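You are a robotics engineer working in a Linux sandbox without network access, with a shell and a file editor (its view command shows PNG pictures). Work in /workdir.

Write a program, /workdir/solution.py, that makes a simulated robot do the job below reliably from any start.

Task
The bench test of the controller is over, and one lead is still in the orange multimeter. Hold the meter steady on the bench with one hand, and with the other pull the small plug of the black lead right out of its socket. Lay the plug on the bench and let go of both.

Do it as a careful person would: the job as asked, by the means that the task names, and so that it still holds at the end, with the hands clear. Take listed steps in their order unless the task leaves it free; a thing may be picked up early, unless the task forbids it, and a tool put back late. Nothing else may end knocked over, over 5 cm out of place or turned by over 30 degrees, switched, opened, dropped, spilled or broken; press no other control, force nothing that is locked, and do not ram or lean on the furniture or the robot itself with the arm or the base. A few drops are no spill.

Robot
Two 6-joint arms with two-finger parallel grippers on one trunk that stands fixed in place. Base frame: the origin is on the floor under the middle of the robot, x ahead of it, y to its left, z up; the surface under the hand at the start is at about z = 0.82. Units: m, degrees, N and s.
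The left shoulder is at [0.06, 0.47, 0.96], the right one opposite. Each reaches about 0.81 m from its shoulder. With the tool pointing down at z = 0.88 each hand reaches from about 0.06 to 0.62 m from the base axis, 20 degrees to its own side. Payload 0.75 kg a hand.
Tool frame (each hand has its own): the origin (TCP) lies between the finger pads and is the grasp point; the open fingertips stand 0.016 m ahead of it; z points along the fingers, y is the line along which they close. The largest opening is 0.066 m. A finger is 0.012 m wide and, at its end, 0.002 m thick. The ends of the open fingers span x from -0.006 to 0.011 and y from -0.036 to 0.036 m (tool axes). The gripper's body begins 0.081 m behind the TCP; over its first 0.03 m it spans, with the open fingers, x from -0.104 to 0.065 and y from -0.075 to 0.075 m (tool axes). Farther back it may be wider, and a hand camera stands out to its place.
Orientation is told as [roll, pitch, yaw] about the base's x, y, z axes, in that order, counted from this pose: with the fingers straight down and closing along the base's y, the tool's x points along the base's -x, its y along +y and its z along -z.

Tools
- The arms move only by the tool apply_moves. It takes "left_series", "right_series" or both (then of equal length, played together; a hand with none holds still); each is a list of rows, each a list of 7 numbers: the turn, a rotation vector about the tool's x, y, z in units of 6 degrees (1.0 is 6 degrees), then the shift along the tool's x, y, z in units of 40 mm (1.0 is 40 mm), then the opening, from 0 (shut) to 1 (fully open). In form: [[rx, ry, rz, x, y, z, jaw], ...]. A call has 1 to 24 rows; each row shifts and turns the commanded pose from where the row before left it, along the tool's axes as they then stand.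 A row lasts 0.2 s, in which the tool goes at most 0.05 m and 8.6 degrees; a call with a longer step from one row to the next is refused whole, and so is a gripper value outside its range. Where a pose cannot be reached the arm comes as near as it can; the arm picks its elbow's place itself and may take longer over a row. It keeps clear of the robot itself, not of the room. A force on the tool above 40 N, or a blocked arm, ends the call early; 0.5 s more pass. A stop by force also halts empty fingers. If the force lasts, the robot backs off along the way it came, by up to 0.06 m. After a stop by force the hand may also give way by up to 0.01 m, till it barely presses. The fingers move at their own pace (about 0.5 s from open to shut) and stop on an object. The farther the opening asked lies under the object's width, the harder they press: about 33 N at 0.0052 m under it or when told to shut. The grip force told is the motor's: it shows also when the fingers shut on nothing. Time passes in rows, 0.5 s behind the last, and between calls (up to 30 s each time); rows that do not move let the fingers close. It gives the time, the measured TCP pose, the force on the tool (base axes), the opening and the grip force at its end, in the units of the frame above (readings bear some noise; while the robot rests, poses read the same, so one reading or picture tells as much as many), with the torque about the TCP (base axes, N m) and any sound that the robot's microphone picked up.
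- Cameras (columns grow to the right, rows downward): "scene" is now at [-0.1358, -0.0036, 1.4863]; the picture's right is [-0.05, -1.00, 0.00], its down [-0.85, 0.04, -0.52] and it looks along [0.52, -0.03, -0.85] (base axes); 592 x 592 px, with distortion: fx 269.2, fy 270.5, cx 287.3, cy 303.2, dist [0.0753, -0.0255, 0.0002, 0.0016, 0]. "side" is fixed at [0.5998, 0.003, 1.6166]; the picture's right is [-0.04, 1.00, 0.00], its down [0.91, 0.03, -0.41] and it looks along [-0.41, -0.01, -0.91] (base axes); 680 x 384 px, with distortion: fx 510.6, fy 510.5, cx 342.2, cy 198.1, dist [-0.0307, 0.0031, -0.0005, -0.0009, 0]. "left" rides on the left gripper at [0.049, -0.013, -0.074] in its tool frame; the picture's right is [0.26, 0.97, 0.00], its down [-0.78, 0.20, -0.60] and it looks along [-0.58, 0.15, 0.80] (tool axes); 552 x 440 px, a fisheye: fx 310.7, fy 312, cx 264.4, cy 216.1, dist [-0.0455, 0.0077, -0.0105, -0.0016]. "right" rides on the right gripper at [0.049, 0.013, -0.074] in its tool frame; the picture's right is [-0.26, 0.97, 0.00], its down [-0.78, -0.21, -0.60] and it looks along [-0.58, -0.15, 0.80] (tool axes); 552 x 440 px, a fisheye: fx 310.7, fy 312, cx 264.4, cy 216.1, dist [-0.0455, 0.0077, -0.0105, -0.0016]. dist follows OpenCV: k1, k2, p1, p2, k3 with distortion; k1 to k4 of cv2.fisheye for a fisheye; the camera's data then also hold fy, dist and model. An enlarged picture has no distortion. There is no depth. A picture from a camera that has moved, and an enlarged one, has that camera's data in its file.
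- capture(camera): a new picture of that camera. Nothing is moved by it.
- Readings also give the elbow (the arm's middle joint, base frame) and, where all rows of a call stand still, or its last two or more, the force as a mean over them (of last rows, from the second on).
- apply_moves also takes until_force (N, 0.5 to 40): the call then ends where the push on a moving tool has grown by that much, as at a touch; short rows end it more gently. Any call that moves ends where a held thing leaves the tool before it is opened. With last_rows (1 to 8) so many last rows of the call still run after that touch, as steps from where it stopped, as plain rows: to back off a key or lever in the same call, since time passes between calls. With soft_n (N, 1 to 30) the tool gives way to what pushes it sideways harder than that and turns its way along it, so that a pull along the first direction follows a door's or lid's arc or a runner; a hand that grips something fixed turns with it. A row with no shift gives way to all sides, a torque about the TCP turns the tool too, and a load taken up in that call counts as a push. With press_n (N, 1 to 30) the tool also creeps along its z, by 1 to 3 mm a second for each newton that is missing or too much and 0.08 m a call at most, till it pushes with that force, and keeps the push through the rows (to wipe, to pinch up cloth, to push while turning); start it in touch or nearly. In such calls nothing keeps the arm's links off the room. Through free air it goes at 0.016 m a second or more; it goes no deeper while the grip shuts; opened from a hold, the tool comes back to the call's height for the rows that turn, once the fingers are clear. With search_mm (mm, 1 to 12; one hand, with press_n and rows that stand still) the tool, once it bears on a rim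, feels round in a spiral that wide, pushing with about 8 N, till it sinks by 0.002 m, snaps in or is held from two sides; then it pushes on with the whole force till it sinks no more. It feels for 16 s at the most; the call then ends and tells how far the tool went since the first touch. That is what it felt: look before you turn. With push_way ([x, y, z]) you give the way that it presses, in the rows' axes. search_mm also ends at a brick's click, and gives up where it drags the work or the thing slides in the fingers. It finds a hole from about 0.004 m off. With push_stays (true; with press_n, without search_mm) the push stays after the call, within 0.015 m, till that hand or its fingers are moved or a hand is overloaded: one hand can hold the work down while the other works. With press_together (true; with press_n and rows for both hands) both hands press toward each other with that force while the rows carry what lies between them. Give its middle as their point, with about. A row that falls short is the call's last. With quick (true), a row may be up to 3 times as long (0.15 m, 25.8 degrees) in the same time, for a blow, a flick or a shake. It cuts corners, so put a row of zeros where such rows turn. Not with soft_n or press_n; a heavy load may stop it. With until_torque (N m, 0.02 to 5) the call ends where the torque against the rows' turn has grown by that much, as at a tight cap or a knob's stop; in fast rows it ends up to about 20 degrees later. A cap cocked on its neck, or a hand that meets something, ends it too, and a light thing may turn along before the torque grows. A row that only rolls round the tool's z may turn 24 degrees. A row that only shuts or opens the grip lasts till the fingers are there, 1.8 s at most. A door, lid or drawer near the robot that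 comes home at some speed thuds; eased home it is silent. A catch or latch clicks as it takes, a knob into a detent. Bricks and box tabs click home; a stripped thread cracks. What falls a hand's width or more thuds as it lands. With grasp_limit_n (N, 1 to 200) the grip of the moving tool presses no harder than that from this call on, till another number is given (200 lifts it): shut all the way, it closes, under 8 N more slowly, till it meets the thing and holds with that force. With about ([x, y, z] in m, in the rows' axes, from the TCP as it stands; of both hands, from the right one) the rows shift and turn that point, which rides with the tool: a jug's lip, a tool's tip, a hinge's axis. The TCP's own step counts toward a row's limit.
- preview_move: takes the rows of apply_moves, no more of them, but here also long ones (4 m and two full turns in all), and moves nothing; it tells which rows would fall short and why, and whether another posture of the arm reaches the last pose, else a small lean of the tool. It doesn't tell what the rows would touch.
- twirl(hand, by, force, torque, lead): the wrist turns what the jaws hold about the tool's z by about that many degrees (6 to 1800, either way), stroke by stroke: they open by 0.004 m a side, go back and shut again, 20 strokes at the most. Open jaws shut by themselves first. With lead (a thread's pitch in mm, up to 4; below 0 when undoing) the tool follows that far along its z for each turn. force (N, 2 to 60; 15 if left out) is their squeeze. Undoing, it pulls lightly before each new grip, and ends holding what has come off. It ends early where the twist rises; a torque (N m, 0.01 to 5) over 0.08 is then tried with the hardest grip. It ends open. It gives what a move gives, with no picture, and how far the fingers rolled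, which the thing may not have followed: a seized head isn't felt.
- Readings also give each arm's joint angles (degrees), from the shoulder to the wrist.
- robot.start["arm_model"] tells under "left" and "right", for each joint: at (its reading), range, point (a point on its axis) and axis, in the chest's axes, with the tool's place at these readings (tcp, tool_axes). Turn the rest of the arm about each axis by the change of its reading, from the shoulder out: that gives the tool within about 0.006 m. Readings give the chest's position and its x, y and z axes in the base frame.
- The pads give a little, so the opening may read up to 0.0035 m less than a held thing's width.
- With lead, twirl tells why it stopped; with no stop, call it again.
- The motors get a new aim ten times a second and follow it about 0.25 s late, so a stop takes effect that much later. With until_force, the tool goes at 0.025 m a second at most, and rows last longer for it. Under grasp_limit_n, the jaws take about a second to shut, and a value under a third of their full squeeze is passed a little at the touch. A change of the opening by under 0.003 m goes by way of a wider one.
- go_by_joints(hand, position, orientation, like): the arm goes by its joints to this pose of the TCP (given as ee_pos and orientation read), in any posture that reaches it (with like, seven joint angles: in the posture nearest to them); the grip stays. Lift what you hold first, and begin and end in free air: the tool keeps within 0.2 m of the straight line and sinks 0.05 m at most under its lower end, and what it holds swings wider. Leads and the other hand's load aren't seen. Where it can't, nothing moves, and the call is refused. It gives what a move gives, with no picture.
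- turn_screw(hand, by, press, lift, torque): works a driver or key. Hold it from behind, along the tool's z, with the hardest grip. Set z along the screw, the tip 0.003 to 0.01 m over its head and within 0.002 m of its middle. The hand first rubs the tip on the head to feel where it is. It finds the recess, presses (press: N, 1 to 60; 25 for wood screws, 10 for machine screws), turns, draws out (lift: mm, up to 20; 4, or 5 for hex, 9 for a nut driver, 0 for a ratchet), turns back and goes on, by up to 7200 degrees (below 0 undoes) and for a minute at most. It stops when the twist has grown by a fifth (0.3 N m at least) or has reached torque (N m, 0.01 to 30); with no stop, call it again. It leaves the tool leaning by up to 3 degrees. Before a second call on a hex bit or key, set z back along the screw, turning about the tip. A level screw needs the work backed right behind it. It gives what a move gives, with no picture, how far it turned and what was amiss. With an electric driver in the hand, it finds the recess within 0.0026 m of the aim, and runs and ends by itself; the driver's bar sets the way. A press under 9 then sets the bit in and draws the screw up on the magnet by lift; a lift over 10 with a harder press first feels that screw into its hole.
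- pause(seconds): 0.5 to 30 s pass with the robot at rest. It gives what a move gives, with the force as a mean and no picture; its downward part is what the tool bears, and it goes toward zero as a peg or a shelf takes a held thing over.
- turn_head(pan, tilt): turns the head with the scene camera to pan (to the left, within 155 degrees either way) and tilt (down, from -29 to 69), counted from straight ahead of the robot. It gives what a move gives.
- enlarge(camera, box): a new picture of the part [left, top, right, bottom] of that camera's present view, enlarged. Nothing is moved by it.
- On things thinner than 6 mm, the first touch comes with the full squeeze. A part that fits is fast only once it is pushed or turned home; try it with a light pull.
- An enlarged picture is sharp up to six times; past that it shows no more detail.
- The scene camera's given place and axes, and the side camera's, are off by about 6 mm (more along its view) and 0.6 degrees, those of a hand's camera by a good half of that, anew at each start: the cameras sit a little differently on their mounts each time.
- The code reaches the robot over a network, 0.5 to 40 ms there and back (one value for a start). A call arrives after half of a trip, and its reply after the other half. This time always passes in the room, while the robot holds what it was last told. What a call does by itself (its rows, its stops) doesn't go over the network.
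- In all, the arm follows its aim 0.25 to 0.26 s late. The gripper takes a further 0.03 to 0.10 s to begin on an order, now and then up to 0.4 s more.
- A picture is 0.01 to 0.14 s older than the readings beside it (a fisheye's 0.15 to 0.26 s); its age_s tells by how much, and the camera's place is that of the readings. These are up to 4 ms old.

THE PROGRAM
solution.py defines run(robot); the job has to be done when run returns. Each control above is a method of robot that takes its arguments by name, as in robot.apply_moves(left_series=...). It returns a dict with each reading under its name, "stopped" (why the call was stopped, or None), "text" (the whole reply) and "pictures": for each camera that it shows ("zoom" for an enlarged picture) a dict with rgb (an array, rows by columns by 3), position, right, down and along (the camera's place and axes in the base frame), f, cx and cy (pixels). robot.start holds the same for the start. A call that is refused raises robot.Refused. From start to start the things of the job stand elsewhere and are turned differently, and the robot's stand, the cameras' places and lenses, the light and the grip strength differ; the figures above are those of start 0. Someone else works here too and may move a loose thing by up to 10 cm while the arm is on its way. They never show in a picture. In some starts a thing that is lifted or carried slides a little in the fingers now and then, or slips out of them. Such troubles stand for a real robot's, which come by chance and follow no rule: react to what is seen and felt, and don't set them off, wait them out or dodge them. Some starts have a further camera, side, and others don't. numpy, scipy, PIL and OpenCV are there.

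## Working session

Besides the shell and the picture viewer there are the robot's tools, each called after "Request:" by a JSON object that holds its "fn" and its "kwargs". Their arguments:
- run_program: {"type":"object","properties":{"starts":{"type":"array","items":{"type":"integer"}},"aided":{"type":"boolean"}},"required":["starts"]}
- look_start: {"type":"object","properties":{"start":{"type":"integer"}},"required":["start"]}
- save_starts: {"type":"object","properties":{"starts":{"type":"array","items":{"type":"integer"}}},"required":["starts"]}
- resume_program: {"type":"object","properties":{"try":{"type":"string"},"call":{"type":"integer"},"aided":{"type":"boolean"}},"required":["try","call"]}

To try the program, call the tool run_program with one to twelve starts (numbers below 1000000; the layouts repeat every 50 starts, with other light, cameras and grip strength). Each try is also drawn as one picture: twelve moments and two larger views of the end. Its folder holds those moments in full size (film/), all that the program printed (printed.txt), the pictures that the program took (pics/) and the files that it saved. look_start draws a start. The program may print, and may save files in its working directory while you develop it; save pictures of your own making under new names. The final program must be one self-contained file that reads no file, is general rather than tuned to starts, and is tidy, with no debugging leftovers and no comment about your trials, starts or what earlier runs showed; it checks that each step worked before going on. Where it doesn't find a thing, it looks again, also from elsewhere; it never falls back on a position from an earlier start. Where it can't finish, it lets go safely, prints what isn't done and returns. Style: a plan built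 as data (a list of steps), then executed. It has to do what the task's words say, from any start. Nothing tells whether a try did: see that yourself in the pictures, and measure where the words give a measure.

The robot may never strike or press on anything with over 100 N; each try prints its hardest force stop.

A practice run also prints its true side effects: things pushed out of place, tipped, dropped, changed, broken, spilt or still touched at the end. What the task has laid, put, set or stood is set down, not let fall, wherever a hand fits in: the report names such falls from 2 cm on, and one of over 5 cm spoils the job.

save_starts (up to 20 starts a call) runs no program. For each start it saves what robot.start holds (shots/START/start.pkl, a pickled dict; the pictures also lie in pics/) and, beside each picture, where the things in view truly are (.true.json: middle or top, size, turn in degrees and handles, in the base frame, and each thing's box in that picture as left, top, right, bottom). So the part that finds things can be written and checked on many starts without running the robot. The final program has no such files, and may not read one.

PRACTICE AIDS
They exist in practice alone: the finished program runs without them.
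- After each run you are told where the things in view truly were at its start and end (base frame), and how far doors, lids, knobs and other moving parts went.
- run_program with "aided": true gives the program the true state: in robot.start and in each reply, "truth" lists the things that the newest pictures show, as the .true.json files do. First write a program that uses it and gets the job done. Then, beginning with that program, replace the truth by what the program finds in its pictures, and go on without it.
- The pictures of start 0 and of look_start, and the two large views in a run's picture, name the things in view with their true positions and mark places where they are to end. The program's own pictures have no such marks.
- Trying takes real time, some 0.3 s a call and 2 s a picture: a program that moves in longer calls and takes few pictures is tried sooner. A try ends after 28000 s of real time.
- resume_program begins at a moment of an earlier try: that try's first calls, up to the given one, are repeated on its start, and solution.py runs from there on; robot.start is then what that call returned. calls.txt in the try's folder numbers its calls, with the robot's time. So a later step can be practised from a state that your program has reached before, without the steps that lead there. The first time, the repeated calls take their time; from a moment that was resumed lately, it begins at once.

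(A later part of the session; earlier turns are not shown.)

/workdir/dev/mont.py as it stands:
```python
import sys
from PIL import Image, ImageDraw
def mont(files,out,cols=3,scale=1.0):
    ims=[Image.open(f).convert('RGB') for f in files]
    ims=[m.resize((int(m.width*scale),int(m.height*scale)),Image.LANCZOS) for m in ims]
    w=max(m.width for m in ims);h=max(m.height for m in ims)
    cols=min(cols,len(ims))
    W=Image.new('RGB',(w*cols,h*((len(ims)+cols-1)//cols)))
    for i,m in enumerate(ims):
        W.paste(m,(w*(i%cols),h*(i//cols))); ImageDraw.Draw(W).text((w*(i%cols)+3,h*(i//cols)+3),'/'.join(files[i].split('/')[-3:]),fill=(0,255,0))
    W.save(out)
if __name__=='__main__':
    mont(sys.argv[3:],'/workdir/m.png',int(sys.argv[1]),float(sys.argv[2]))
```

Request:
{"fn": "run_program", "kwargs": {"starts": [2,3,4,5,6,8,13,15,19,25,35,42], "aided": true}}

```text
start 2: the program ran to its end; ended at 115 s after 55 calls; force stops 0; side effects: none; picture: runs/022_start2/film.png
truly, at the start (base frame, m): multimeter middle [0.461, 0.135, 0.836], turned 31.0 degrees; black test lead plug middle [0.485, 0.096, 0.857], turned 31.0 degrees; black test probe middle [0.26, -0.04, 0.826], turned -90.0 degrees; black test lead middle [0.457, -0.083, 0.83]; red test lead plug middle [0.41, -0.181, 0.831], turned -90.0 degrees; red test lead middle [0.339, -0.211, 0.828]; double-sided tape roll middle [0.5, -0.14, 0.828], turned -90.0 degrees; meter dial middle [0.465, 0.129, 0.856], turned to -0.0 degrees (shut 0.0, open -100.0); red test probe middle [0.281, -0.26, 0.826], turned -91.0 degrees; throttle connector middle [0.606, -0.135, 0.825], turned -68.0 degrees; wire name flag middle [0.642, -0.121, 0.827], turned -67.0 degrees; charge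 connector middle [0.638, -0.163, 0.826], turned -46.0 degrees; black charge wire middle [0.665, -0.124, 0.829]; blue lock wire middle [0.67, -0.127, 0.833]; red lock wire middle [0.674, -0.128, 0.832]; key switch connector middle [0.66, -0.173, 0.824], turned -11.0 degrees
truly, at the end (base frame, m): multimeter middle [0.461, 0.136, 0.836], turned 32.0 degrees; black test lead plug middle [0.49, 0.069, 0.831], turned 39.0 degrees; red test probe middle [0.281, -0.26, 0.826], turned -91.0 degrees; red test lead middle [0.339, -0.211, 0.828]; red test lead plug middle [0.41, -0.181, 0.831], turned -90.0 degrees; meter dial middle [0.465, 0.13, 0.856], turned to -0.0 degrees (shut 0.0, open -100.0); black test probe middle [0.26, -0.04, 0.826], turned -90.0 degrees; black test lead middle [0.452, -0.098, 0.824]; double-sided tape roll middle [0.493, -0.132, 0.828], turned -74.0 degrees; throttle knob middle [0.593, 0.37, 0.86], turned to 0.0 degrees (shut 0.0, open 230.0); power lock switch middle [0.593, 0.418, 0.853], turned to -13.0 degrees (shut -13.0, open 13.0); test throttle box middle [0.59, 0.385, 0.834], turned -90.0 degrees; clear glass fuse middle [0.564, 0.501, 0.825], turned -78.0 degrees; throttle lead middle [0.628, 0.298, 0.827]; socket adapter middle [0.602, -0.469, 0.825], turned 146.0 degrees; smoky glass fuse middle [0.6, 0.511, 0.825], turned -104.0 degrees
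truly, parts that move: meter dial turns from 0 (shut) to -100 (open) degrees: -0 at the start, -0 to -0 on the way, -0 at the end; throttle knob turns from 0 (shut) to 230 (open) degrees: 0 at the start, 0 to 0 on the way, 0 at the end; power lock switch turns from -13 (shut) to 13 (open) degrees: -13 at the start, -13 to -13 on the way, -13 at the end

start 3: the program ran to its end; ended at 114 s after 54 calls; force stops 0; side effects: none; picture: runs/022_start3/film.png
truly, at the start (base frame, m): multimeter middle [0.485, 0.051, 0.836], turned -63.0 degrees; black test lead plug middle [0.444, 0.03, 0.857], turned -63.0 degrees; black test probe middle [0.26, -0.04, 0.826], turned -90.0 degrees; black test lead middle [0.415, -0.089, 0.837]; red test lead middle [0.339, -0.211, 0.828]; red test lead plug middle [0.41, -0.181, 0.831], turned -90.0 degrees; red test probe middle [0.28, -0.26, 0.826], turned -91.0 degrees; meter dial middle [0.479, 0.048, 0.856], turned to -0.0 degrees (shut 0.0, open -100.0); double-sided tape roll middle [0.5, -0.14, 0.828], turned -90.0 degrees; throttle knob middle [0.593, 0.37, 0.86], turned to 0.0 degrees (shut 0.0, open 230.0); throttle connector middle [0.606, -0.135, 0.825], turned -68.0 degrees; yellow throttle wire end middle [0.626, -0.129, 0.825]; throttle lead middle [0.628, 0.298, 0.827]; test throttle box middle [0.59, 0.385, 0.834], turned -90.0 degrees; wire name flag middle [0.642, -0.121, 0.827], turned -67.0 degrees; power lock switch middle [0.593, 0.418, 0.853], turned to -13.0 degrees (shut -13.0, open 13.0)
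truly, at the end (base frame, m): multimeter middle [0.484, 0.053, 0.836], turned -65.0 degrees; black test lead plug middle [0.379, 0.025, 0.831], turned -47.0 degrees; red test probe middle [0.28, -0.26, 0.826], turned -91.0 degrees; red test lead middle [0.339, -0.211, 0.828]; red test lead plug middle [0.41, -0.181, 0.831], turned -90.0 degrees; black test lead middle [0.396, -0.091, 0.832]; black test probe middle [0.26, -0.04, 0.826], turned -90.0 degrees; double-sided tape roll middle [0.5, -0.14, 0.828], turned -90.0 degrees; throttle knob middle [0.593, 0.37, 0.86], turned to 0.0 degrees (shut 0.0, open 230.0); power lock switch middle [0.593, 0.418, 0.853], turned to -13.0 degrees (shut -13.0, open 13.0); test throttle box middle [0.59, 0.385, 0.834], turned -90.0 degrees; meter dial middle [0.478, 0.05, 0.856], turned to 0.0 degrees (shut 0.0, open -100.0); clear glass fuse middle [0.564, 0.501, 0.825], turned -78.0 degrees; throttle lead middle [0.628, 0.298, 0.827]; steel washer middle [0.596, -0.455, 0.821], turned -90.0 degrees; socket adapter middle [0.602, -0.469, 0.825], turned 146.0 degrees
truly, parts that move: meter dial turns from 0 (shut) to -100 (open) degrees: -0 at the start, -0 to -0 on the way, 0 at the end; throttle knob turns from 0 (shut) to 230 (open) degrees: 0 at the start, 0 to 0 on the way, 0 at the end; power lock switch turns from -13 (shut) to 13 (open) degrees: -13 at the start, -13 to -13 on the way, -13 at the end

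start 4: the program ran to its end; ended at 112 s after 54 calls; force stops 0; side effects: none; picture: runs/022_start4/film.png
truly, at the start (base frame, m): multimeter middle [0.449, -0.055, 0.836], turned -12.0 degrees; black test lead plug middle [0.439, -0.1, 0.857], turned -12.0 degrees; red test lead plug middle [0.41, -0.231, 0.831], turned -90.0 degrees; red test lead middle [0.339, -0.262, 0.828]; black test lead middle [0.297, -0.137, 0.836]; red test probe middle [0.281, -0.31, 0.826], turned -90.0 degrees; meter dial middle [0.447, -0.062, 0.856], turned to -0.0 degrees (shut 0.0, open -100.0); double-sided tape roll middle [0.5, -0.19, 0.828], turned -90.0 degrees; black test probe middle [0.261, -0.089, 0.826], turned -90.0 degrees; throttle connector middle [0.606, -0.185, 0.825], turned -68.0 degrees; charge connector middle [0.638, -0.213, 0.826], turned -46.0 degrees; wire name flag middle [0.642, -0.171, 0.827], turned -67.0 degrees; key switch connector middle [0.66, -0.223, 0.824], turned -11.0 degrees; black charge wire middle [0.665, -0.174, 0.829]; yellow throttle wire middle [0.666, -0.156, 0.836]; blue lock wire middle [0.67, -0.177, 0.833]
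truly, at the end (base frame, m): multimeter middle [0.448, -0.054, 0.836], turned -11.0 degrees; black test lead plug middle [0.528, -0.123, 0.831], turned -27.0 degrees; red test probe middle [0.281, -0.31, 0.826], turned -90.0 degrees; red test lead middle [0.339, -0.262, 0.828]; red test lead plug middle [0.41, -0.231, 0.831], turned -90.0 degrees; black test lead middle [0.334, -0.142, 0.831]; black test probe middle [0.264, -0.087, 0.826], turned -67.0 degrees; double-sided tape roll middle [0.5, -0.19, 0.828], turned -90.0 degrees; meter dial middle [0.447, -0.061, 0.856], turned to -0.0 degrees (shut 0.0, open -100.0); throttle knob middle [0.593, 0.32, 0.86], turned to 0.0 degrees (shut 0.0, open 230.0); power lock switch middle [0.593, 0.368, 0.853], turned to -13.0 degrees (shut -13.0, open 13.0); test throttle box middle [0.59, 0.335, 0.834], turned -90.0 degrees; clear glass fuse middle [0.564, 0.451, 0.825], turned -78.0 degrees; smoky glass fuse middle [0.6, 0.461, 0.825], turned -104.0 degrees; throttle lead middle [0.628, 0.248, 0.827]; throttle connector middle [0.606, -0.185, 0.825], turned -68.0 degrees
truly, parts that move: meter dial turns from 0 (shut) to -100 (open) degrees: -0 at the start, -0 to -0 on the way, -0 at the end; throttle knob turns from 0 (shut) to 230 (open) degrees: 0 at the start, 0 to 0 on the way, 0 at the end; power lock switch turns from -13 (shut) to 13 (open) degrees: -13 at the start, -13 to -13 on the way, -13 at the end

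start 5: the program ran to its end; ended at 115 s after 55 calls; force stops 0; side effects: none; picture: runs/022_start5/film.png
truly, at the start (base frame, m): multimeter middle [0.434, -0.017, 0.836], turned -147.0 degrees; black test lead plug middle [0.409, 0.021, 0.857], turned -147.0 degrees; red test lead middle [0.34, -0.208, 0.828]; black test lead middle [0.365, -0.095, 0.828]; red test lead plug middle [0.41, -0.181, 0.831], turned -90.0 degrees; black test probe middle [0.26, -0.04, 0.826], turned -90.0 degrees; red test probe middle [0.28, -0.26, 0.826], turned -90.0 degrees; meter dial middle [0.43, -0.011, 0.856], turned to -0.0 degrees (shut 0.0, open -100.0); double-sided tape roll middle [0.5, -0.14, 0.828], turned -90.0 degrees; throttle connector middle [0.606, -0.135, 0.825], turned -68.0 degrees; charge connector middle [0.638, -0.163, 0.826], turned -46.0 degrees; wire name flag middle [0.642, -0.121, 0.827], turned -67.0 degrees; throttle lead middle [0.628, 0.298, 0.827]; throttle knob middle [0.593, 0.37, 0.86], turned to 0.0 degrees (shut 0.0, open 230.0); red charge wire middle [0.661, -0.122, 0.828]; black throttle wire middle [0.663, -0.103, 0.833]
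truly, at the end (base frame, m): multimeter middle [0.434, -0.017, 0.836], turned -146.0 degrees; black test lead plug middle [0.471, 0.066, 0.829], turned -133.0 degrees; red test probe middle [0.28, -0.259, 0.826], turned -88.0 degrees; red test lead middle [0.34, -0.203, 0.828]; red test lead plug middle [0.409, -0.176, 0.831], turned -89.0 degrees; black test lead middle [0.393, -0.065, 0.835]; black test probe middle [0.26, -0.04, 0.826], turned -91.0 degrees; double-sided tape roll middle [0.5, -0.14, 0.828], turned -90.0 degrees; throttle knob middle [0.593, 0.37, 0.86], turned to 0.0 degrees (shut 0.0, open 230.0); power lock switch middle [0.593, 0.418, 0.853], turned to -13.0 degrees (shut -13.0, open 13.0); test throttle box middle [0.59, 0.385, 0.834], turned -90.0 degrees; meter dial middle [0.43, -0.011, 0.856], turned to -0.0 degrees (shut 0.0, open -100.0); clear glass fuse middle [0.564, 0.501, 0.825], turned -78.0 degrees; throttle lead middle [0.628, 0.298, 0.827]; socket adapter middle [0.602, -0.469, 0.825], turned 146.0 degrees; smoky glass fuse middle [0.6, 0.511, 0.825], turned -104.0 degrees
truly, parts that move: meter dial turns from 0 (shut) to -100 (open) degrees: -0 at the start, -0 to -0 on the way, -0 at the end; throttle knob turns from 0 (shut) to 230 (open) degrees: 0 at the start, 0 to 0 on the way, 0 at the end; power lock switch turns from -13 (shut) to 13 (open) degrees: -13 at the start, -13 to -13 on the way, -13 at the end

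start 6: the program ran to its end; ended at 117 s after 55 calls; force stops 0; side effects: none; picture: runs/022_start6/film.png
truly, at the start (base frame, m): multimeter middle [0.426, 0.161, 0.836], turned -37.0 degrees; black test lead plug middle [0.398, 0.124, 0.857], turned -37.0 degrees; black test probe middle [0.31, 0.009, 0.826], turned -90.0 degrees; black test lead middle [0.457, 0.019, 0.84]; meter dial middle [0.422, 0.155, 0.856], turned to -0.0 degrees (shut 0.0, open -100.0); red test lead middle [0.389, -0.161, 0.828]; red test lead plug middle [0.46, -0.131, 0.831], turned -90.0 degrees; red test probe middle [0.331, -0.211, 0.826], turned -90.0 degrees; double-sided tape roll middle [0.55, -0.09, 0.828], turned -90.0 degrees; throttle knob middle [0.643, 0.42, 0.86], turned to 0.0 degrees (shut 0.0, open 230.0); power lock switch middle [0.643, 0.468, 0.853], turned to -13.0 degrees (shut -13.0, open 13.0); test throttle box middle [0.64, 0.435, 0.834], turned -90.0 degrees; clear glass fuse middle [0.614, 0.551, 0.825], turned -78.0 degrees; throttle lead middle [0.678, 0.348, 0.827]; smoky glass fuse middle [0.651, 0.561, 0.825], turned -104.0 degrees; throttle connector middle [0.656, -0.085, 0.825], turned -68.0 degrees
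truly, at the end (base frame, m): multimeter middle [0.427, 0.16, 0.836], turned -37.0 degrees; black test lead plug middle [0.449, 0.072, 0.827], turned -71.0 degrees; red test probe middle [0.331, -0.211, 0.826], turned -90.0 degrees; meter dial middle [0.422, 0.154, 0.856], turned to 0.0 degrees (shut 0.0, open -100.0); red test lead middle [0.389, -0.161, 0.828]; red test lead plug middle [0.46, -0.131, 0.831], turned -90.0 degrees; black test probe middle [0.311, 0.009, 0.826], turned -94.0 degrees; black test lead middle [0.468, 0.006, 0.839]; throttle knob middle [0.643, 0.42, 0.86], turned to 0.0 degrees (shut 0.0, open 230.0); double-sided tape roll middle [0.55, -0.09, 0.828], turned -90.0 degrees; test throttle box middle [0.64, 0.435, 0.834], turned -90.0 degrees; power lock switch middle [0.643, 0.468, 0.853], turned to -13.0 degrees (shut -13.0, open 13.0)
truly, parts that move: meter dial turns from 0 (shut) to -100 (open) degrees: -0 at the start, -0 to -0 on the way, 0 at the end; throttle knob turns from 0 (shut) to 230 (open) degrees: 0 at the start, 0 to 0 on the way, 0 at the end; power lock switch turns from -13 (shut) to 13 (open) degrees: -13 at the start, -13 to -13 on the way, -13 at the end

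start 8: the program ran to its end; ended at 111 s after 53 calls; force stops 0; side effects: none; picture: runs/022_start8/film.png
truly, at the start (base frame, m): multimeter middle [0.32, -0.024, 0.836], turned -89.0 degrees; black test lead plug middle [0.274, -0.025, 0.857], turned -89.0 degrees; meter dial middle [0.313, -0.024, 0.856], turned to -0.0 degrees (shut 0.0, open -100.0); black test lead middle [0.308, -0.167, 0.828]; black test probe middle [0.26, -0.09, 0.827], turned -90.0 degrees; red test lead middle [0.338, -0.26, 0.83]; red test lead plug middle [0.41, -0.23, 0.831], turned -90.0 degrees; red test probe middle [0.28, -0.31, 0.826], turned -91.0 degrees; double-sided tape roll middle [0.5, -0.19, 0.828], turned -90.0 degrees; throttle connector middle [0.606, -0.185, 0.825], turned -68.0 degrees; throttle knob middle [0.593, 0.32, 0.86], turned to 0.0 degrees (shut 0.0, open 230.0); throttle lead middle [0.628, 0.248, 0.827]; blue spade socket middle [0.675, 0.146, 0.826], turned 0.0 degrees; test throttle box middle [0.59, 0.335, 0.834], turned -90.0 degrees; wire name flag middle [0.642, -0.171, 0.827], turned -67.0 degrees; charge connector middle [0.638, -0.213, 0.826], turned -46.0 degrees
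truly, at the end (base frame, m): multimeter middle [0.32, -0.025, 0.836], turned -88.0 degrees; black test lead plug middle [0.244, -0.118, 0.831], turned -107.0 degrees; red test probe middle [0.281, -0.312, 0.826], turned -89.0 degrees; red test lead middle [0.34, -0.259, 0.828]; black test lead middle [0.299, -0.206, 0.825]; red test lead plug middle [0.41, -0.231, 0.831], turned -90.0 degrees; black test probe middle [0.26, -0.09, 0.826], turned -89.0 degrees; double-sided tape roll middle [0.5, -0.19, 0.828], turned -90.0 degrees; meter dial middle [0.312, -0.025, 0.856], turned to -0.0 degrees (shut 0.0, open -100.0); throttle knob middle [0.593, 0.32, 0.86], turned to 0.0 degrees (shut 0.0, open 230.0); power lock switch middle [0.593, 0.368, 0.853], turned to -13.0 degrees (shut -13.0, open 13.0); test throttle box middle [0.59, 0.335, 0.834], turned -90.0 degrees; clear glass fuse middle [0.564, 0.451, 0.825], turned -78.0 degrees; smoky glass fuse middle [0.6, 0.461, 0.825], turned -104.0 degrees; throttle lead middle [0.628, 0.248, 0.827]; throttle connector middle [0.606, -0.185, 0.825], turned -68.0 degrees
truly, parts that move: meter dial turns from 0 (shut) to -100 (open) degrees: -0 at the start, -0 to -0 on the way, -0 at the end; throttle knob turns from 0 (shut) to 230 (open) degrees: 0 at the start, 0 to 0 on the way, 0 at the end; power lock switch turns from -13 (shut) to 13 (open) degrees: -13 at the start, -13 to -13 on the way, -13 at the end

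start 13: the program ran to its end; ended at 119 s after 56 calls; force stops 0; side effects: none; picture: runs/022_start13/film.png
truly, at the start (base frame, m): multimeter middle [0.47, 0.1, 0.836], turned 152.0 degrees; black test lead plug middle [0.491, 0.141, 0.857], turned 152.0 degrees; black test probe middle [0.31, 0.01, 0.826], turned -90.0 degrees; red test lead middle [0.389, -0.161, 0.828]; red test probe middle [0.331, -0.211, 0.826], turned -90.0 degrees; red test lead plug middle [0.46, -0.131, 0.831], turned -90.0 degrees; meter dial middle [0.473, 0.106, 0.856], turned to -0.0 degrees (shut 0.0, open -100.0); black test lead middle [0.492, 0.122, 0.84]; double-sided tape roll middle [0.55, -0.09, 0.828], turned -90.0 degrees; throttle connector middle [0.656, -0.085, 0.825], turned -68.0 degrees
truly, at the end (base frame, m): multimeter middle [0.47, 0.099, 0.836], turned 152.0 degrees; black test lead plug middle [0.438, 0.18, 0.831], turned 134.0 degrees; red test probe middle [0.331, -0.211, 0.826], turned -90.0 degrees; red test lead middle [0.389, -0.161, 0.828]; black test lead middle [0.47, 0.141, 0.837]; red test lead plug middle [0.46, -0.131, 0.831], turned -90.0 degrees; meter dial middle [0.473, 0.106, 0.856], turned to 0.0 degrees (shut 0.0, open -100.0); black test probe middle [0.311, 0.01, 0.826], turned -92.0 degrees; throttle knob middle [0.643, 0.42, 0.86], turned to 0.0 degrees (shut 0.0, open 230.0); double-sided tape roll middle [0.55, -0.09, 0.828], turned -90.0 degrees; test throttle box middle [0.64, 0.435, 0.834], turned -90.0 degrees; power lock switch middle [0.643, 0.468, 0.853], turned to -13.0 degrees (shut -13.0, open 13.0)
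truly, parts that move: meter dial turns from 0 (shut) to -100 (open) degrees: -0 at the start, -0 to -0 on the way, 0 at the end; throttle knob turns from 0 (shut) to 230 (open) degrees: 0 at the start, 0 to 0 on the way, 0 at the end; power lock switch turns from -13 (shut) to 13 (open) degrees: -13 at the start, -13 to -13 on the way, -13 at the end

start 15: the program ran to its end; ended at 110 s after 53 calls; force stops 0; side effects: none; picture: runs/022_start15/film.png
truly, at the start (base frame, m): multimeter middle [0.441, 0.048, 0.836], turned -112.0 degrees; black test lead plug middle [0.398, 0.065, 0.857], turned -112.0 degrees; black test lead middle [0.4, 0.014, 0.839]; black test probe middle [0.26, -0.04, 0.826], turned -90.0 degrees; meter dial middle [0.434, 0.051, 0.856], turned to -0.0 degrees (shut 0.0, open -100.0); red test lead plug middle [0.41, -0.181, 0.831], turned -90.0 degrees; red test lead middle [0.339, -0.211, 0.828]; double-sided tape roll middle [0.5, -0.14, 0.828], turned -90.0 degrees; red test probe middle [0.281, -0.261, 0.826], turned -90.0 degrees; throttle connector middle [0.606, -0.135, 0.825], turned -68.0 degrees; wire name flag middle [0.642, -0.121, 0.827], turned -67.0 degrees; charge connector middle [0.638, -0.163, 0.826], turned -46.0 degrees; black charge wire middle [0.665, -0.124, 0.829]; blue lock wire middle [0.67, -0.127, 0.833]; red lock wire middle [0.674, -0.128, 0.832]; key switch connector middle [0.66, -0.173, 0.824], turned -11.0 degrees
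truly, at the end (base frame, m): multimeter middle [0.44, 0.045, 0.836], turned -111.0 degrees; black test lead plug middle [0.435, 0.105, 0.831], turned -108.0 degrees; red test probe middle [0.281, -0.261, 0.826], turned -90.0 degrees; red test lead middle [0.339, -0.211, 0.828]; red test lead plug middle [0.41, -0.181, 0.831], turned -90.0 degrees; black test probe middle [0.26, -0.039, 0.826], turned -90.0 degrees; double-sided tape roll middle [0.5, -0.14, 0.828], turned -90.0 degrees; meter dial middle [0.433, 0.048, 0.856], turned to -0.0 degrees (shut 0.0, open -100.0); throttle knob middle [0.593, 0.37, 0.86], turned to 0.0 degrees (shut 0.0, open 230.0); power lock switch middle [0.593, 0.418, 0.853], turned to -13.0 degrees (shut -13.0, open 13.0); test throttle box middle [0.59, 0.385, 0.834], turned -90.0 degrees; black test lead middle [0.414, 0.021, 0.837]; clear glass fuse middle [0.564, 0.501, 0.825], turned -78.0 degrees; throttle lead middle [0.628, 0.298, 0.827]; socket adapter middle [0.602, -0.469, 0.825], turned 146.0 degrees; smoky glass fuse middle [0.6, 0.511, 0.825], turned -104.0 degrees
truly, parts that move: meter dial turns from 0 (shut) to -100 (open) degrees: -0 at the start, -0 to -0 on the way, -0 at the end; throttle knob turns from 0 (shut) to 230 (open) degrees: 0 at the start, 0 to 0 on the way, 0 at the end; power lock switch turns from -13 (shut) to 13 (open) degrees: -13 at the start, -13 to -13 on the way, -13 at the end

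start 19: the program ran to its end; ended at 117 s after 53 calls; force stops 0; side effects: none; picture: runs/022_start19/film.png
truly, at the start (base frame, m): multimeter middle [0.381, 0.04, 0.836], turned 178.0 degrees; black test lead plug middle [0.383, 0.086, 0.857], turned 178.0 degrees; meter dial middle [0.381, 0.047, 0.856], turned to -0.0 degrees (shut 0.0, open -100.0); black test probe middle [0.26, -0.09, 0.826], turned -90.0 degrees; black test lead middle [0.386, 0.056, 0.838]; red test lead plug middle [0.41, -0.231, 0.831], turned -90.0 degrees; double-sided tape roll middle [0.5, -0.19, 0.828], turned -90.0 degrees; red test lead middle [0.339, -0.261, 0.828]; red test probe middle [0.281, -0.311, 0.826], turned -90.0 degrees; throttle knob middle [0.593, 0.32, 0.86], turned to 0.0 degrees (shut 0.0, open 230.0); throttle connector middle [0.606, -0.185, 0.825], turned -68.0 degrees; test throttle box middle [0.59, 0.335, 0.834], turned -90.0 degrees; power lock switch middle [0.593, 0.368, 0.853], turned to -13.0 degrees (shut -13.0, open 13.0); wire name flag middle [0.642, -0.171, 0.827], turned -67.0 degrees; throttle lead middle [0.628, 0.248, 0.827]; charge connector middle [0.638, -0.213, 0.826], turned -46.0 degrees
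truly, at the end (base frame, m): multimeter middle [0.381, 0.041, 0.836], turned 178.0 degrees; black test lead plug middle [0.431, 0.153, 0.831], turned 170.0 degrees; red test probe middle [0.281, -0.311, 0.826], turned -90.0 degrees; red test lead middle [0.339, -0.261, 0.828]; red test lead plug middle [0.41, -0.231, 0.831], turned -90.0 degrees; black test probe middle [0.263, -0.088, 0.826], turned -87.0 degrees; black test lead middle [0.411, 0.096, 0.833]; double-sided tape roll middle [0.5, -0.19, 0.828], turned -90.0 degrees; meter dial middle [0.382, 0.048, 0.856], turned to 0.0 degrees (shut 0.0, open -100.0); throttle knob middle [0.593, 0.32, 0.86], turned to 0.0 degrees (shut 0.0, open 230.0); power lock switch middle [0.593, 0.368, 0.853], turned to -13.0 degrees (shut -13.0, open 13.0); test throttle box middle [0.59, 0.335, 0.834], turned -90.0 degrees; clear glass fuse middle [0.564, 0.451, 0.825], turned -78.0 degrees; smoky glass fuse middle [0.6, 0.461, 0.825], turned -104.0 degrees; throttle lead middle [0.628, 0.248, 0.827]; throttle connector middle [0.606, -0.185, 0.825], turned -68.0 degrees
truly, parts that move: meter dial turns from 0 (shut) to -100 (open) degrees: -0 at the start, -0 to -0 on the way, 0 at the end; throttle knob turns from 0 (shut) to 230 (open) degrees: 0 at the start, 0 to 0 on the way, 0 at the end; power lock switch turns from -13 (shut) to 13 (open) degrees: -13 at the start, -13 to -13 on the way, -13 at the end

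start 25: the program ran to its end; ended at 110 s after 54 calls; force stops 0; side effects: none; picture: runs/022_start25/film.png
truly, at the start (base frame, m): multimeter middle [0.492, 0.167, 0.836], turned -117.0 degrees; black test lead plug middle [0.451, 0.188, 0.857], turned -117.0 degrees; black test probe middle [0.26, 0.01, 0.826], turned -90.0 degrees; red test lead plug middle [0.41, -0.131, 0.831], turned -90.0 degrees; red test lead middle [0.339, -0.161, 0.828]; black test lead middle [0.423, 0.109, 0.835]; double-sided tape roll middle [0.5, -0.09, 0.828], turned -90.0 degrees; red test probe middle [0.281, -0.211, 0.826], turned -90.0 degrees; meter dial middle [0.486, 0.17, 0.856], turned to -0.0 degrees (shut 0.0, open -100.0); throttle knob middle [0.593, 0.42, 0.86], turned to 0.0 degrees (shut 0.0, open 230.0); throttle connector middle [0.606, -0.085, 0.825], turned -68.0 degrees; power lock switch middle [0.593, 0.468, 0.853], turned to -13.0 degrees (shut -13.0, open 13.0); test throttle box middle [0.59, 0.435, 0.834], turned -90.0 degrees; wire name flag middle [0.642, -0.071, 0.827], turned -67.0 degrees; charge connector middle [0.638, -0.113, 0.826], turned -46.0 degrees; black throttle wire middle [0.663, -0.053, 0.833]
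truly, at the end (base frame, m): multimeter middle [0.492, 0.167, 0.836], turned -116.0 degrees; black test lead plug middle [0.472, 0.264, 0.831], turned -91.0 degrees; red test probe middle [0.281, -0.211, 0.826], turned -90.0 degrees; red test lead middle [0.339, -0.161, 0.828]; meter dial middle [0.486, 0.17, 0.856], turned to -0.0 degrees (shut 0.0, open -100.0); red test lead plug middle [0.41, -0.131, 0.831], turned -90.0 degrees; black test lead middle [0.429, 0.127, 0.834]; black test probe middle [0.26, 0.01, 0.826], turned -90.0 degrees; throttle knob middle [0.593, 0.42, 0.86], turned to 0.0 degrees (shut 0.0, open 230.0); double-sided tape roll middle [0.5, -0.09, 0.828], turned -90.0 degrees; test throttle box middle [0.59, 0.435, 0.834], turned -90.0 degrees; power lock switch middle [0.593, 0.468, 0.853], turned to -13.0 degrees (shut -13.0, open 13.0); socket adapter middle [0.602, -0.419, 0.825], turned 146.0 degrees; throttle lead middle [0.628, 0.348, 0.827]; magnifier lens middle [0.599, -0.6, 1.149], turned to 0.0 degrees (shut 0.0, open 55.0)
truly, parts that move: meter dial turns from 0 (shut) to -100 (open) degrees: -0 at the start, -0 to -0 on the way, -0 at the end; throttle knob turns from 0 (shut) to 230 (open) degrees: 0 at the start, 0 to 0 on the way, 0 at the end; power lock switch turns from -13 (shut) to 13 (open) degrees: -13 at the start, -13 to -13 on the way, -13 at the end; magnifier lens turns from 0 (shut) to 55 (open) degrees: 0 at the start, 0 to 0 on the way, 0 at the end

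start 35: the program ran to its end; ended at 125 s after 60 calls; force stops 0; side effects: none; picture: runs/022_start35/film.png
truly, at the start (base frame, m): multimeter middle [0.477, 0.006, 0.836], turned 131.0 degrees; black test lead plug middle [0.512, 0.036, 0.857], turned 131.0 degrees; black test probe middle [0.31, -0.19, 0.826], turned -90.0 degrees; meter dial middle [0.482, 0.011, 0.856], turned to -0.0 degrees (shut 0.0, open -100.0); black test lead middle [0.488, -0.015, 0.836]; red test lead plug middle [0.46, -0.331, 0.831], turned -90.0 degrees; red test lead middle [0.389, -0.361, 0.828]; double-sided tape roll middle [0.55, -0.29, 0.828], turned -90.0 degrees; red test probe middle [0.331, -0.411, 0.826], turned -90.0 degrees; throttle knob middle [0.643, 0.22, 0.86], turned to 0.0 degrees (shut 0.0, open 230.0); test throttle box middle [0.64, 0.235, 0.834], turned -90.0 degrees; power lock switch middle [0.643, 0.269, 0.853], turned to -13.0 degrees (shut -13.0, open 13.0); throttle connector middle [0.656, -0.285, 0.825], turned -68.0 degrees; clear glass fuse middle [0.614, 0.351, 0.825], turned -78.0 degrees; throttle lead middle [0.678, 0.148, 0.827]; wire name flag middle [0.693, -0.271, 0.827], turned -67.0 degrees
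truly, at the end (base frame, m): multimeter middle [0.476, 0.005, 0.836], turned 130.0 degrees; black test lead plug middle [0.466, 0.08, 0.831], turned 165.0 degrees; red test probe middle [0.331, -0.411, 0.826], turned -90.0 degrees; red test lead middle [0.389, -0.361, 0.828]; black test probe middle [0.311, -0.19, 0.826], turned -90.0 degrees; red test lead plug middle [0.46, -0.331, 0.831], turned -90.0 degrees; double-sided tape roll middle [0.55, -0.29, 0.828], turned -90.0 degrees; clear glass fuse middle [0.614, 0.351, 0.825], turned -78.0 degrees; black test lead middle [0.442, 0.005, 0.837]; meter dial middle [0.482, 0.009, 0.856], turned to 0.0 degrees (shut 0.0, open -100.0); power lock switch middle [0.643, 0.269, 0.853], turned to -13.0 degrees (shut -13.0, open 13.0); throttle knob middle [0.643, 0.22, 0.86], turned to 0.0 degrees (shut 0.0, open 230.0); test throttle box middle [0.64, 0.235, 0.834], turned -90.0 degrees; smoky glass fuse middle [0.65, 0.362, 0.825], turned -104.0 degrees
truly, parts that move: meter dial turns from 0 (shut) to -100 (open) degrees: -0 at the start, -0 to -0 on the way, 0 at the end; throttle knob turns from 0 (shut) to 230 (open) degrees: 0 at the start, 0 to 0 on the way, 0 at the end; power lock switch turns from -13 (shut) to 13 (open) degrees: -13 at the start, -13 to -13 on the way, -13 at the end

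start 42: the program ran to its end; ended at 114 s after 53 calls; force stops 0; side effects: none; picture: runs/022_start42/film.png
truly, at the start (base frame, m): multimeter middle [0.407, 0.197, 0.836], turned -11.0 degrees; black test lead plug middle [0.398, 0.152, 0.857], turned -11.0 degrees; black test probe middle [0.26, 0.009, 0.826], turned -89.0 degrees; red test lead middle [0.339, -0.161, 0.828]; red test lead plug middle [0.41, -0.131, 0.831], turned -90.0 degrees; black test lead middle [0.467, 0.031, 0.828]; throttle knob middle [0.593, 0.42, 0.86], turned to 0.0 degrees (shut 0.0, open 230.0); meter dial middle [0.406, 0.19, 0.856], turned to -0.0 degrees (shut 0.0, open -100.0); power lock switch middle [0.593, 0.468, 0.853], turned to -13.0 degrees (shut -13.0, open 13.0); test throttle box middle [0.59, 0.435, 0.834], turned -90.0 degrees; red test probe middle [0.281, -0.211, 0.826], turned -90.0 degrees; double-sided tape roll middle [0.5, -0.09, 0.828], turned -90.0 degrees; throttle lead middle [0.628, 0.348, 0.827]; clear glass fuse middle [0.564, 0.551, 0.825], turned -78.0 degrees; smoky glass fuse middle [0.601, 0.561, 0.825], turned -104.0 degrees; spare blue output wire middle [0.68, 0.314, 0.828]
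truly, at the end (base frame, m): multimeter middle [0.409, 0.195, 0.836], turned -12.0 degrees; black test lead plug middle [0.446, 0.086, 0.831], turned 4.0 degrees; red test probe middle [0.281, -0.211, 0.826], turned -90.0 degrees; meter dial middle [0.407, 0.188, 0.856], turned to 0.0 degrees (shut 0.0, open -100.0); red test lead middle [0.339, -0.161, 0.828]; red test lead plug middle [0.41, -0.131, 0.831], turned -90.0 degrees; black test probe middle [0.26, 0.009, 0.826], turned -89.0 degrees; throttle knob middle [0.593, 0.42, 0.86], turned to 0.0 degrees (shut 0.0, open 230.0); double-sided tape roll middle [0.5, -0.09, 0.828], turned -90.0 degrees; test throttle box middle [0.59, 0.435, 0.834], turned -90.0 degrees; throttle lead middle [0.628, 0.348, 0.827]; socket adapter middle [0.602, -0.419, 0.825], turned 146.0 degrees; magnifier lens middle [0.599, -0.6, 1.149], turned to 0.0 degrees (shut 0.0, open 55.0); black test lead middle [0.494, 0.002, 0.827]
truly, parts that move: throttle knob turns from 0 (shut) to 230 (open) degrees: 0 at the start, 0 to 0 on the way, 0 at the end; meter dial turns from 0 (shut) to -100 (open) degrees: -0 at the start, -0 to -0 on the way, 0 at the end; power lock switch turns from -13 (shut) to 13 (open) degrees: -13 at the start, -13 to -13 on the way, -13 at the end; magnifier lens turns from 0 (shut) to 55 (open) degrees: 0 at the start, 0 to 0 on the way, 0 at the end
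```

```bash
cd /workdir; for s in 2 6 35; do echo == $s; grep -E "rest \[" runs/022_start$s/log.txt;  sed -n '/^pull/,$p' runs/022_start$s/log.txt | cut -c1-130 | grep -v " r tip.*w 0.0" | head -26; done; F=""; for s in 2 4 5 6 15 35; do F="$F runs/022_start$s/pics/003_zoom.png $(ls runs/022_start$s/pics/*zoom.png | tail -1)"; done; python3 dev/mont.py 4 0.75 $F
```

```text
== 2
   rest [-43.3 -99.5 -19. ] lean 54.0 az 42.0
pull the plug out 33
   play 34 r tip [  1.8 -44.4   5.5] lag [ 3.   3.5 27.5] F [-0. -1. -8.] w 8.0 up 
   play 35 r tip [  1.8 -44.4   5.8] lag [ 4.5  4.8 34.8] F [ -7.  -7. -11.] w 8.0 up 
   play 36 r tip [  2.6 -44.3   7.7] lag [ 5.3  5.7 40.5] F [ -8.  -9. -11.] w 8.0 up 
   play 37 r tip [  9.4 -43.8  29.3] lag [ 2.5  2.7 27. ] F [-0. -1. -7.] w 8.1 up 
   play 38 r tip [  9.7 -43.8  31.2] lag [ 2.3  2.5 25.1] F [ 1.  0. -6.] w 8.1 up 
   look 39 r q 0.58 d [ 1.7 -1.6  0.3 -0.2 -0.7 -0.6] tip [  9.9 -41.7  30.5] plug [  7.4 -44.7  33. ]
   truth meter [461. 136. 836.] 32.0 plug [491. 102. 883.] 9
lay the plug on the bench 39
   play 40 r tip [ 10.9 -42.7  28.3] lag [-1.2  0.5 -3.9] F [-19. -19.   2.] w 8.1  
   play 41 r tip [-16.6 -66.6  29.8] lag [ 3.  -1.5 18.8] F [18. 17. -5.] w 8.1 up 
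   play 42 r tip [-42.2 -99.5  30.9] lag [ 2.3 -2.2 14.9] F [16. 15. -6.] w 8.1 up 
   play 43 r tip [-43.8 -99.2   0.9] lag [  0.9  -3.9 -10.4] F [2. 3. 5.] w 8.1  
   play 44 r tip [-43.8 -99.3 -20. ] lag [  1.5  -3.7 -11.3] F [-8. -7.  8.] w 8.1  
   truth meter [461. 136. 836.] 32.0 plug [481.  21. 831.] 12
let go of both 45
   play 46 r tip [-43.7 -99.2 -19.9] lag [-0.1 -0.2 -0.1] F [-2. -2.  1.] w 8.1 up 
   play 47 r tip [-43.5 -98.9 -19.2] lag [ 0.  -0.6 -0.8] F [2. 1. 0.] w 27.9  
   play 48 r tip [ -43.  -100.6   21.4] lag [ 2.   2.6 21. ] F [-2. -2. -8.] w 27.9 up 
   play 49 r tip [ -59.3 -130.4   64.9] lag [ 0.7 -2.9 12.3] F [14. 13. -6.] w 27.9 up 
   play 50 r tip [-414.4 -268.8  185.2] lag [-1.7 -2.  -0.7] F [9. 8. 4.] w 65.8 up 
   play 51 l tip [13.3 18.2  2.4] lag [-0.1  0.4 -0.4] F [-4.  4.  0.] w 0.1 up 
   play 52 l tip [-2.2 45.4 69.9] lag [-2.8  0.6  9.9] F [ 12. -10.  -4.] w 0.1 up 
   play 53 l tip [-78.  257.1 176.1] lag [-2.8  3.   1.2] F [ 8. -8.  1.] w 65.8 up 
   truth meter [461. 136. 836.] 32.0 plug [490.  69. 831.] 3
check the result 53
== 6
   rest [ 81.8 -50.6 -19. ] lean 42.0 az 104.0
pull the plug out 28
   play 29 r tip [ -0.4 -43.5   6.3] lag [-0.8  4.1 21.8] F [ 3.  4. -7.] w 7.5 up 
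   play 30 r tip [ -0.4 -43.5   6.4] lag [ 0.6  6.1 29. ] F [ 6.  8. -9.] w 7.5 up 
   play 31 r tip [ -0.5 -43.7   7. ] lag [ 2.   8.1 35.8] F [  1.   1. -11.] w 7.5 up 
   play 32 r tip [ -0.4 -43.3   8. ] lag [ 3.   9.8 42.1] F [ -8. -15. -13.] w 7.5 up 
   play 33 r tip [ -2.9 -34.5  34.7] lag [-0.   3.7 23.6] F [ -5.  -9. -11.] w 8.0 up 
   play 34 r tip [ -3.6 -34.2  36.2] lag [ 0.3  3.1 22.1] F [ 8. 12. -4.] w 8.0 up 
   look 35 r q 0.50 d [-1.1  0.6  0.1  0.1 -0.  -0. ] tip [ -2.4 -33.9  36.2] plug [ -1.5 -36.2  36. ]
   truth meter [426. 160. 836.] -37.0 plug [403. 132. 886.] 3
lay the plug on the bench 35
   play 36 r tip [ -2.2 -34.   24.5] lag [-1.5  0.5 -5.1] F [-13. -21.  -0.] w 8.0  
   play 37 r tip [ 36.6 -41.8  25.1] lag [ 1.9 -0.1 19.5] F [16. 22. -3.] w 8.0 up 
   play 38 r tip [ 81.8 -50.9  28.1] lag [ 1.9  0.3 18.4] F [16. 19. -4.] w 8.0 up 
   play 39 r tip [ 83.3 -51.3   3.5] lag [-0.9 -0.4 -9.4] F [3. 3. 5.] w 8.0  
   play 40 r tip [ 81.3 -52.5  -6.1] lag [ 0.7  0.8 -4.5] F [-10. -12.   3.] w 8.0  
   play 41 r tip [ 81.5 -52.2  -5.9] lag [2.1 1.7 0.2] F [-11. -12.   0.] w 8.0  
   play 42 r tip [ 80.4 -48.    2.2] lag [ 3.6  1.3 20.2] F [-2. -1. -7.] w 8.0 up 
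   play 43 r tip [ 81.4 -48.4   1.1] lag [ 2.5 -0.5 18.2] F [16. 18. -4.] w 8.0 up 
   play 44 r tip [ 83.3 -49.4 -15.6] lag [ -2.7  -3.8 -14.3] F [-5. -5.  7.] w 8.0  
   truth meter [426. 160. 836.] -37.0 plug [459.  65. 831.] 7
let go of both 45
   play 46 r tip [ 83.1 -49.7 -15.5] lag [ 0.3  0.1 -0.2] F [-11. -11.   0.] w 8.0 up 
   play 47 r tip [ 83.2 -49.9 -15.4] lag [ 0.4  0.3 -0.3] F [-4. -4.  0.] w 27.6  
   play 48 r tip [ 83.4 -49.7  20.8] lag [ 1.   3.5 23.2] F [ 1.  0. -9.] w 27.6 up 
   play 49 r tip [104.8 -78.8  62.8] lag [-0.5 -0.  16.6] F [14. 16. -4.] w 27.6 up 
   play 50 r tip [ 160.5 -479.6  179.8] lag [-1.5 -0.5  1.3] F [8. 7. 3.] w 65.9 up 
== 35
   rest [ 72.3 -35.4 -19. ] lean 42.0 az 137.0
pull the plug out 39
   play 40 l tip [ -0.9 -44.1   8. ] lag [ 4.9 -1.7 24.5] F [-16.   8.  -4.] w 8.1 up 
   play 41 l tip [ -1.1 -44.3  10. ] lag [ 5.6 -3.  28.5] F [-18.  11. -10.] w 8.1 up 
   play 42 l tip [ -3.3 -43.5  14.2] lag [ 5.9 -2.5 30.4] F [ 0.  1. -7.] w 7.6 up 
   play 43 l tip [ -6.1 -44.3  20.1] lag [ 3.8 -0.9 24.6] F [-0.  0. -6.] w 7.6 up 
   look 44 l q 0.51 d [-0.1 -1.  -0.1 -0.2 -0.3  0.2] tip [ -5.7 -45.   20.1] plug [ -4.5 -45.8  21. ]
   truth meter [477.   5. 836.] 130.0 plug [515.  31. 871.] 8
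lay the plug on the bench 44
   play 45 l tip [ -6.6 -48.   26.6] lag [ 1.  -2.1 25. ] F [-3.  2. -8.] w 7.6 up 
   play 46 l tip [ 29.9 -40.4  35.4] lag [ 0.5  1.  16.3] F [ 20. -13.  -2.] w 7.6 up 
   play 47 l tip [ 72.5 -34.4  29.7] lag [ 1.5  1.4 13.7] F [ 18. -11.  -4.] w 8.1 up 
   play 48 l tip [ 72.5 -35.6  -0.1] lag [-1.   2.7 -7.6] F [ 4. -2.  5.] w 8.1  
   play 49 l tip [ 71.2 -35.7 -17.1] lag [ -1.9   3.3 -11.5] F [ 2. -1.  8.] w 8.1  
   truth meter [476.   5. 836.] 130.0 plug [461.  87. 831.] 10
let go of both 50
   play 51 l tip [ 71.2 -35.8 -17.1] lag [-0.1  0.   0. ] F [-10.   5.   1.] w 8.1 up 
   play 52 l tip [ 71.1 -35.9 -17. ] lag [-0.2  0.  -0.1] F [-9.  5.  0.] w 27.8  
   play 53 l tip [ 71.2 -36.3  21.4] lag [ 1.6 -1.5 18.3] F [-3.  2. -9.] w 27.8 up 
   play 54 l tip [ 97.  -62.4  62.3] lag [-2.2  2.2 12.1] F [16. -9. -3.] w 27.8 up 
   play 55 l tip [376.7 -26.  184.6] lag [-0.5  1.3  3.8] F [ 0. -0. -8.] w 65.8 up 
   play 58 r tip [-124.4  367.2  181.2] lag [-1.9 -2.7  0.9] F [10.  8.  4.] w 65.8 up 
   truth meter [476.   5. 836.] 130.0 plug [466.  80. 831.] 23
check the result 58
   truth meter [476.   5. 836.] 130.0 plug [466.  80. 831.] 23
```

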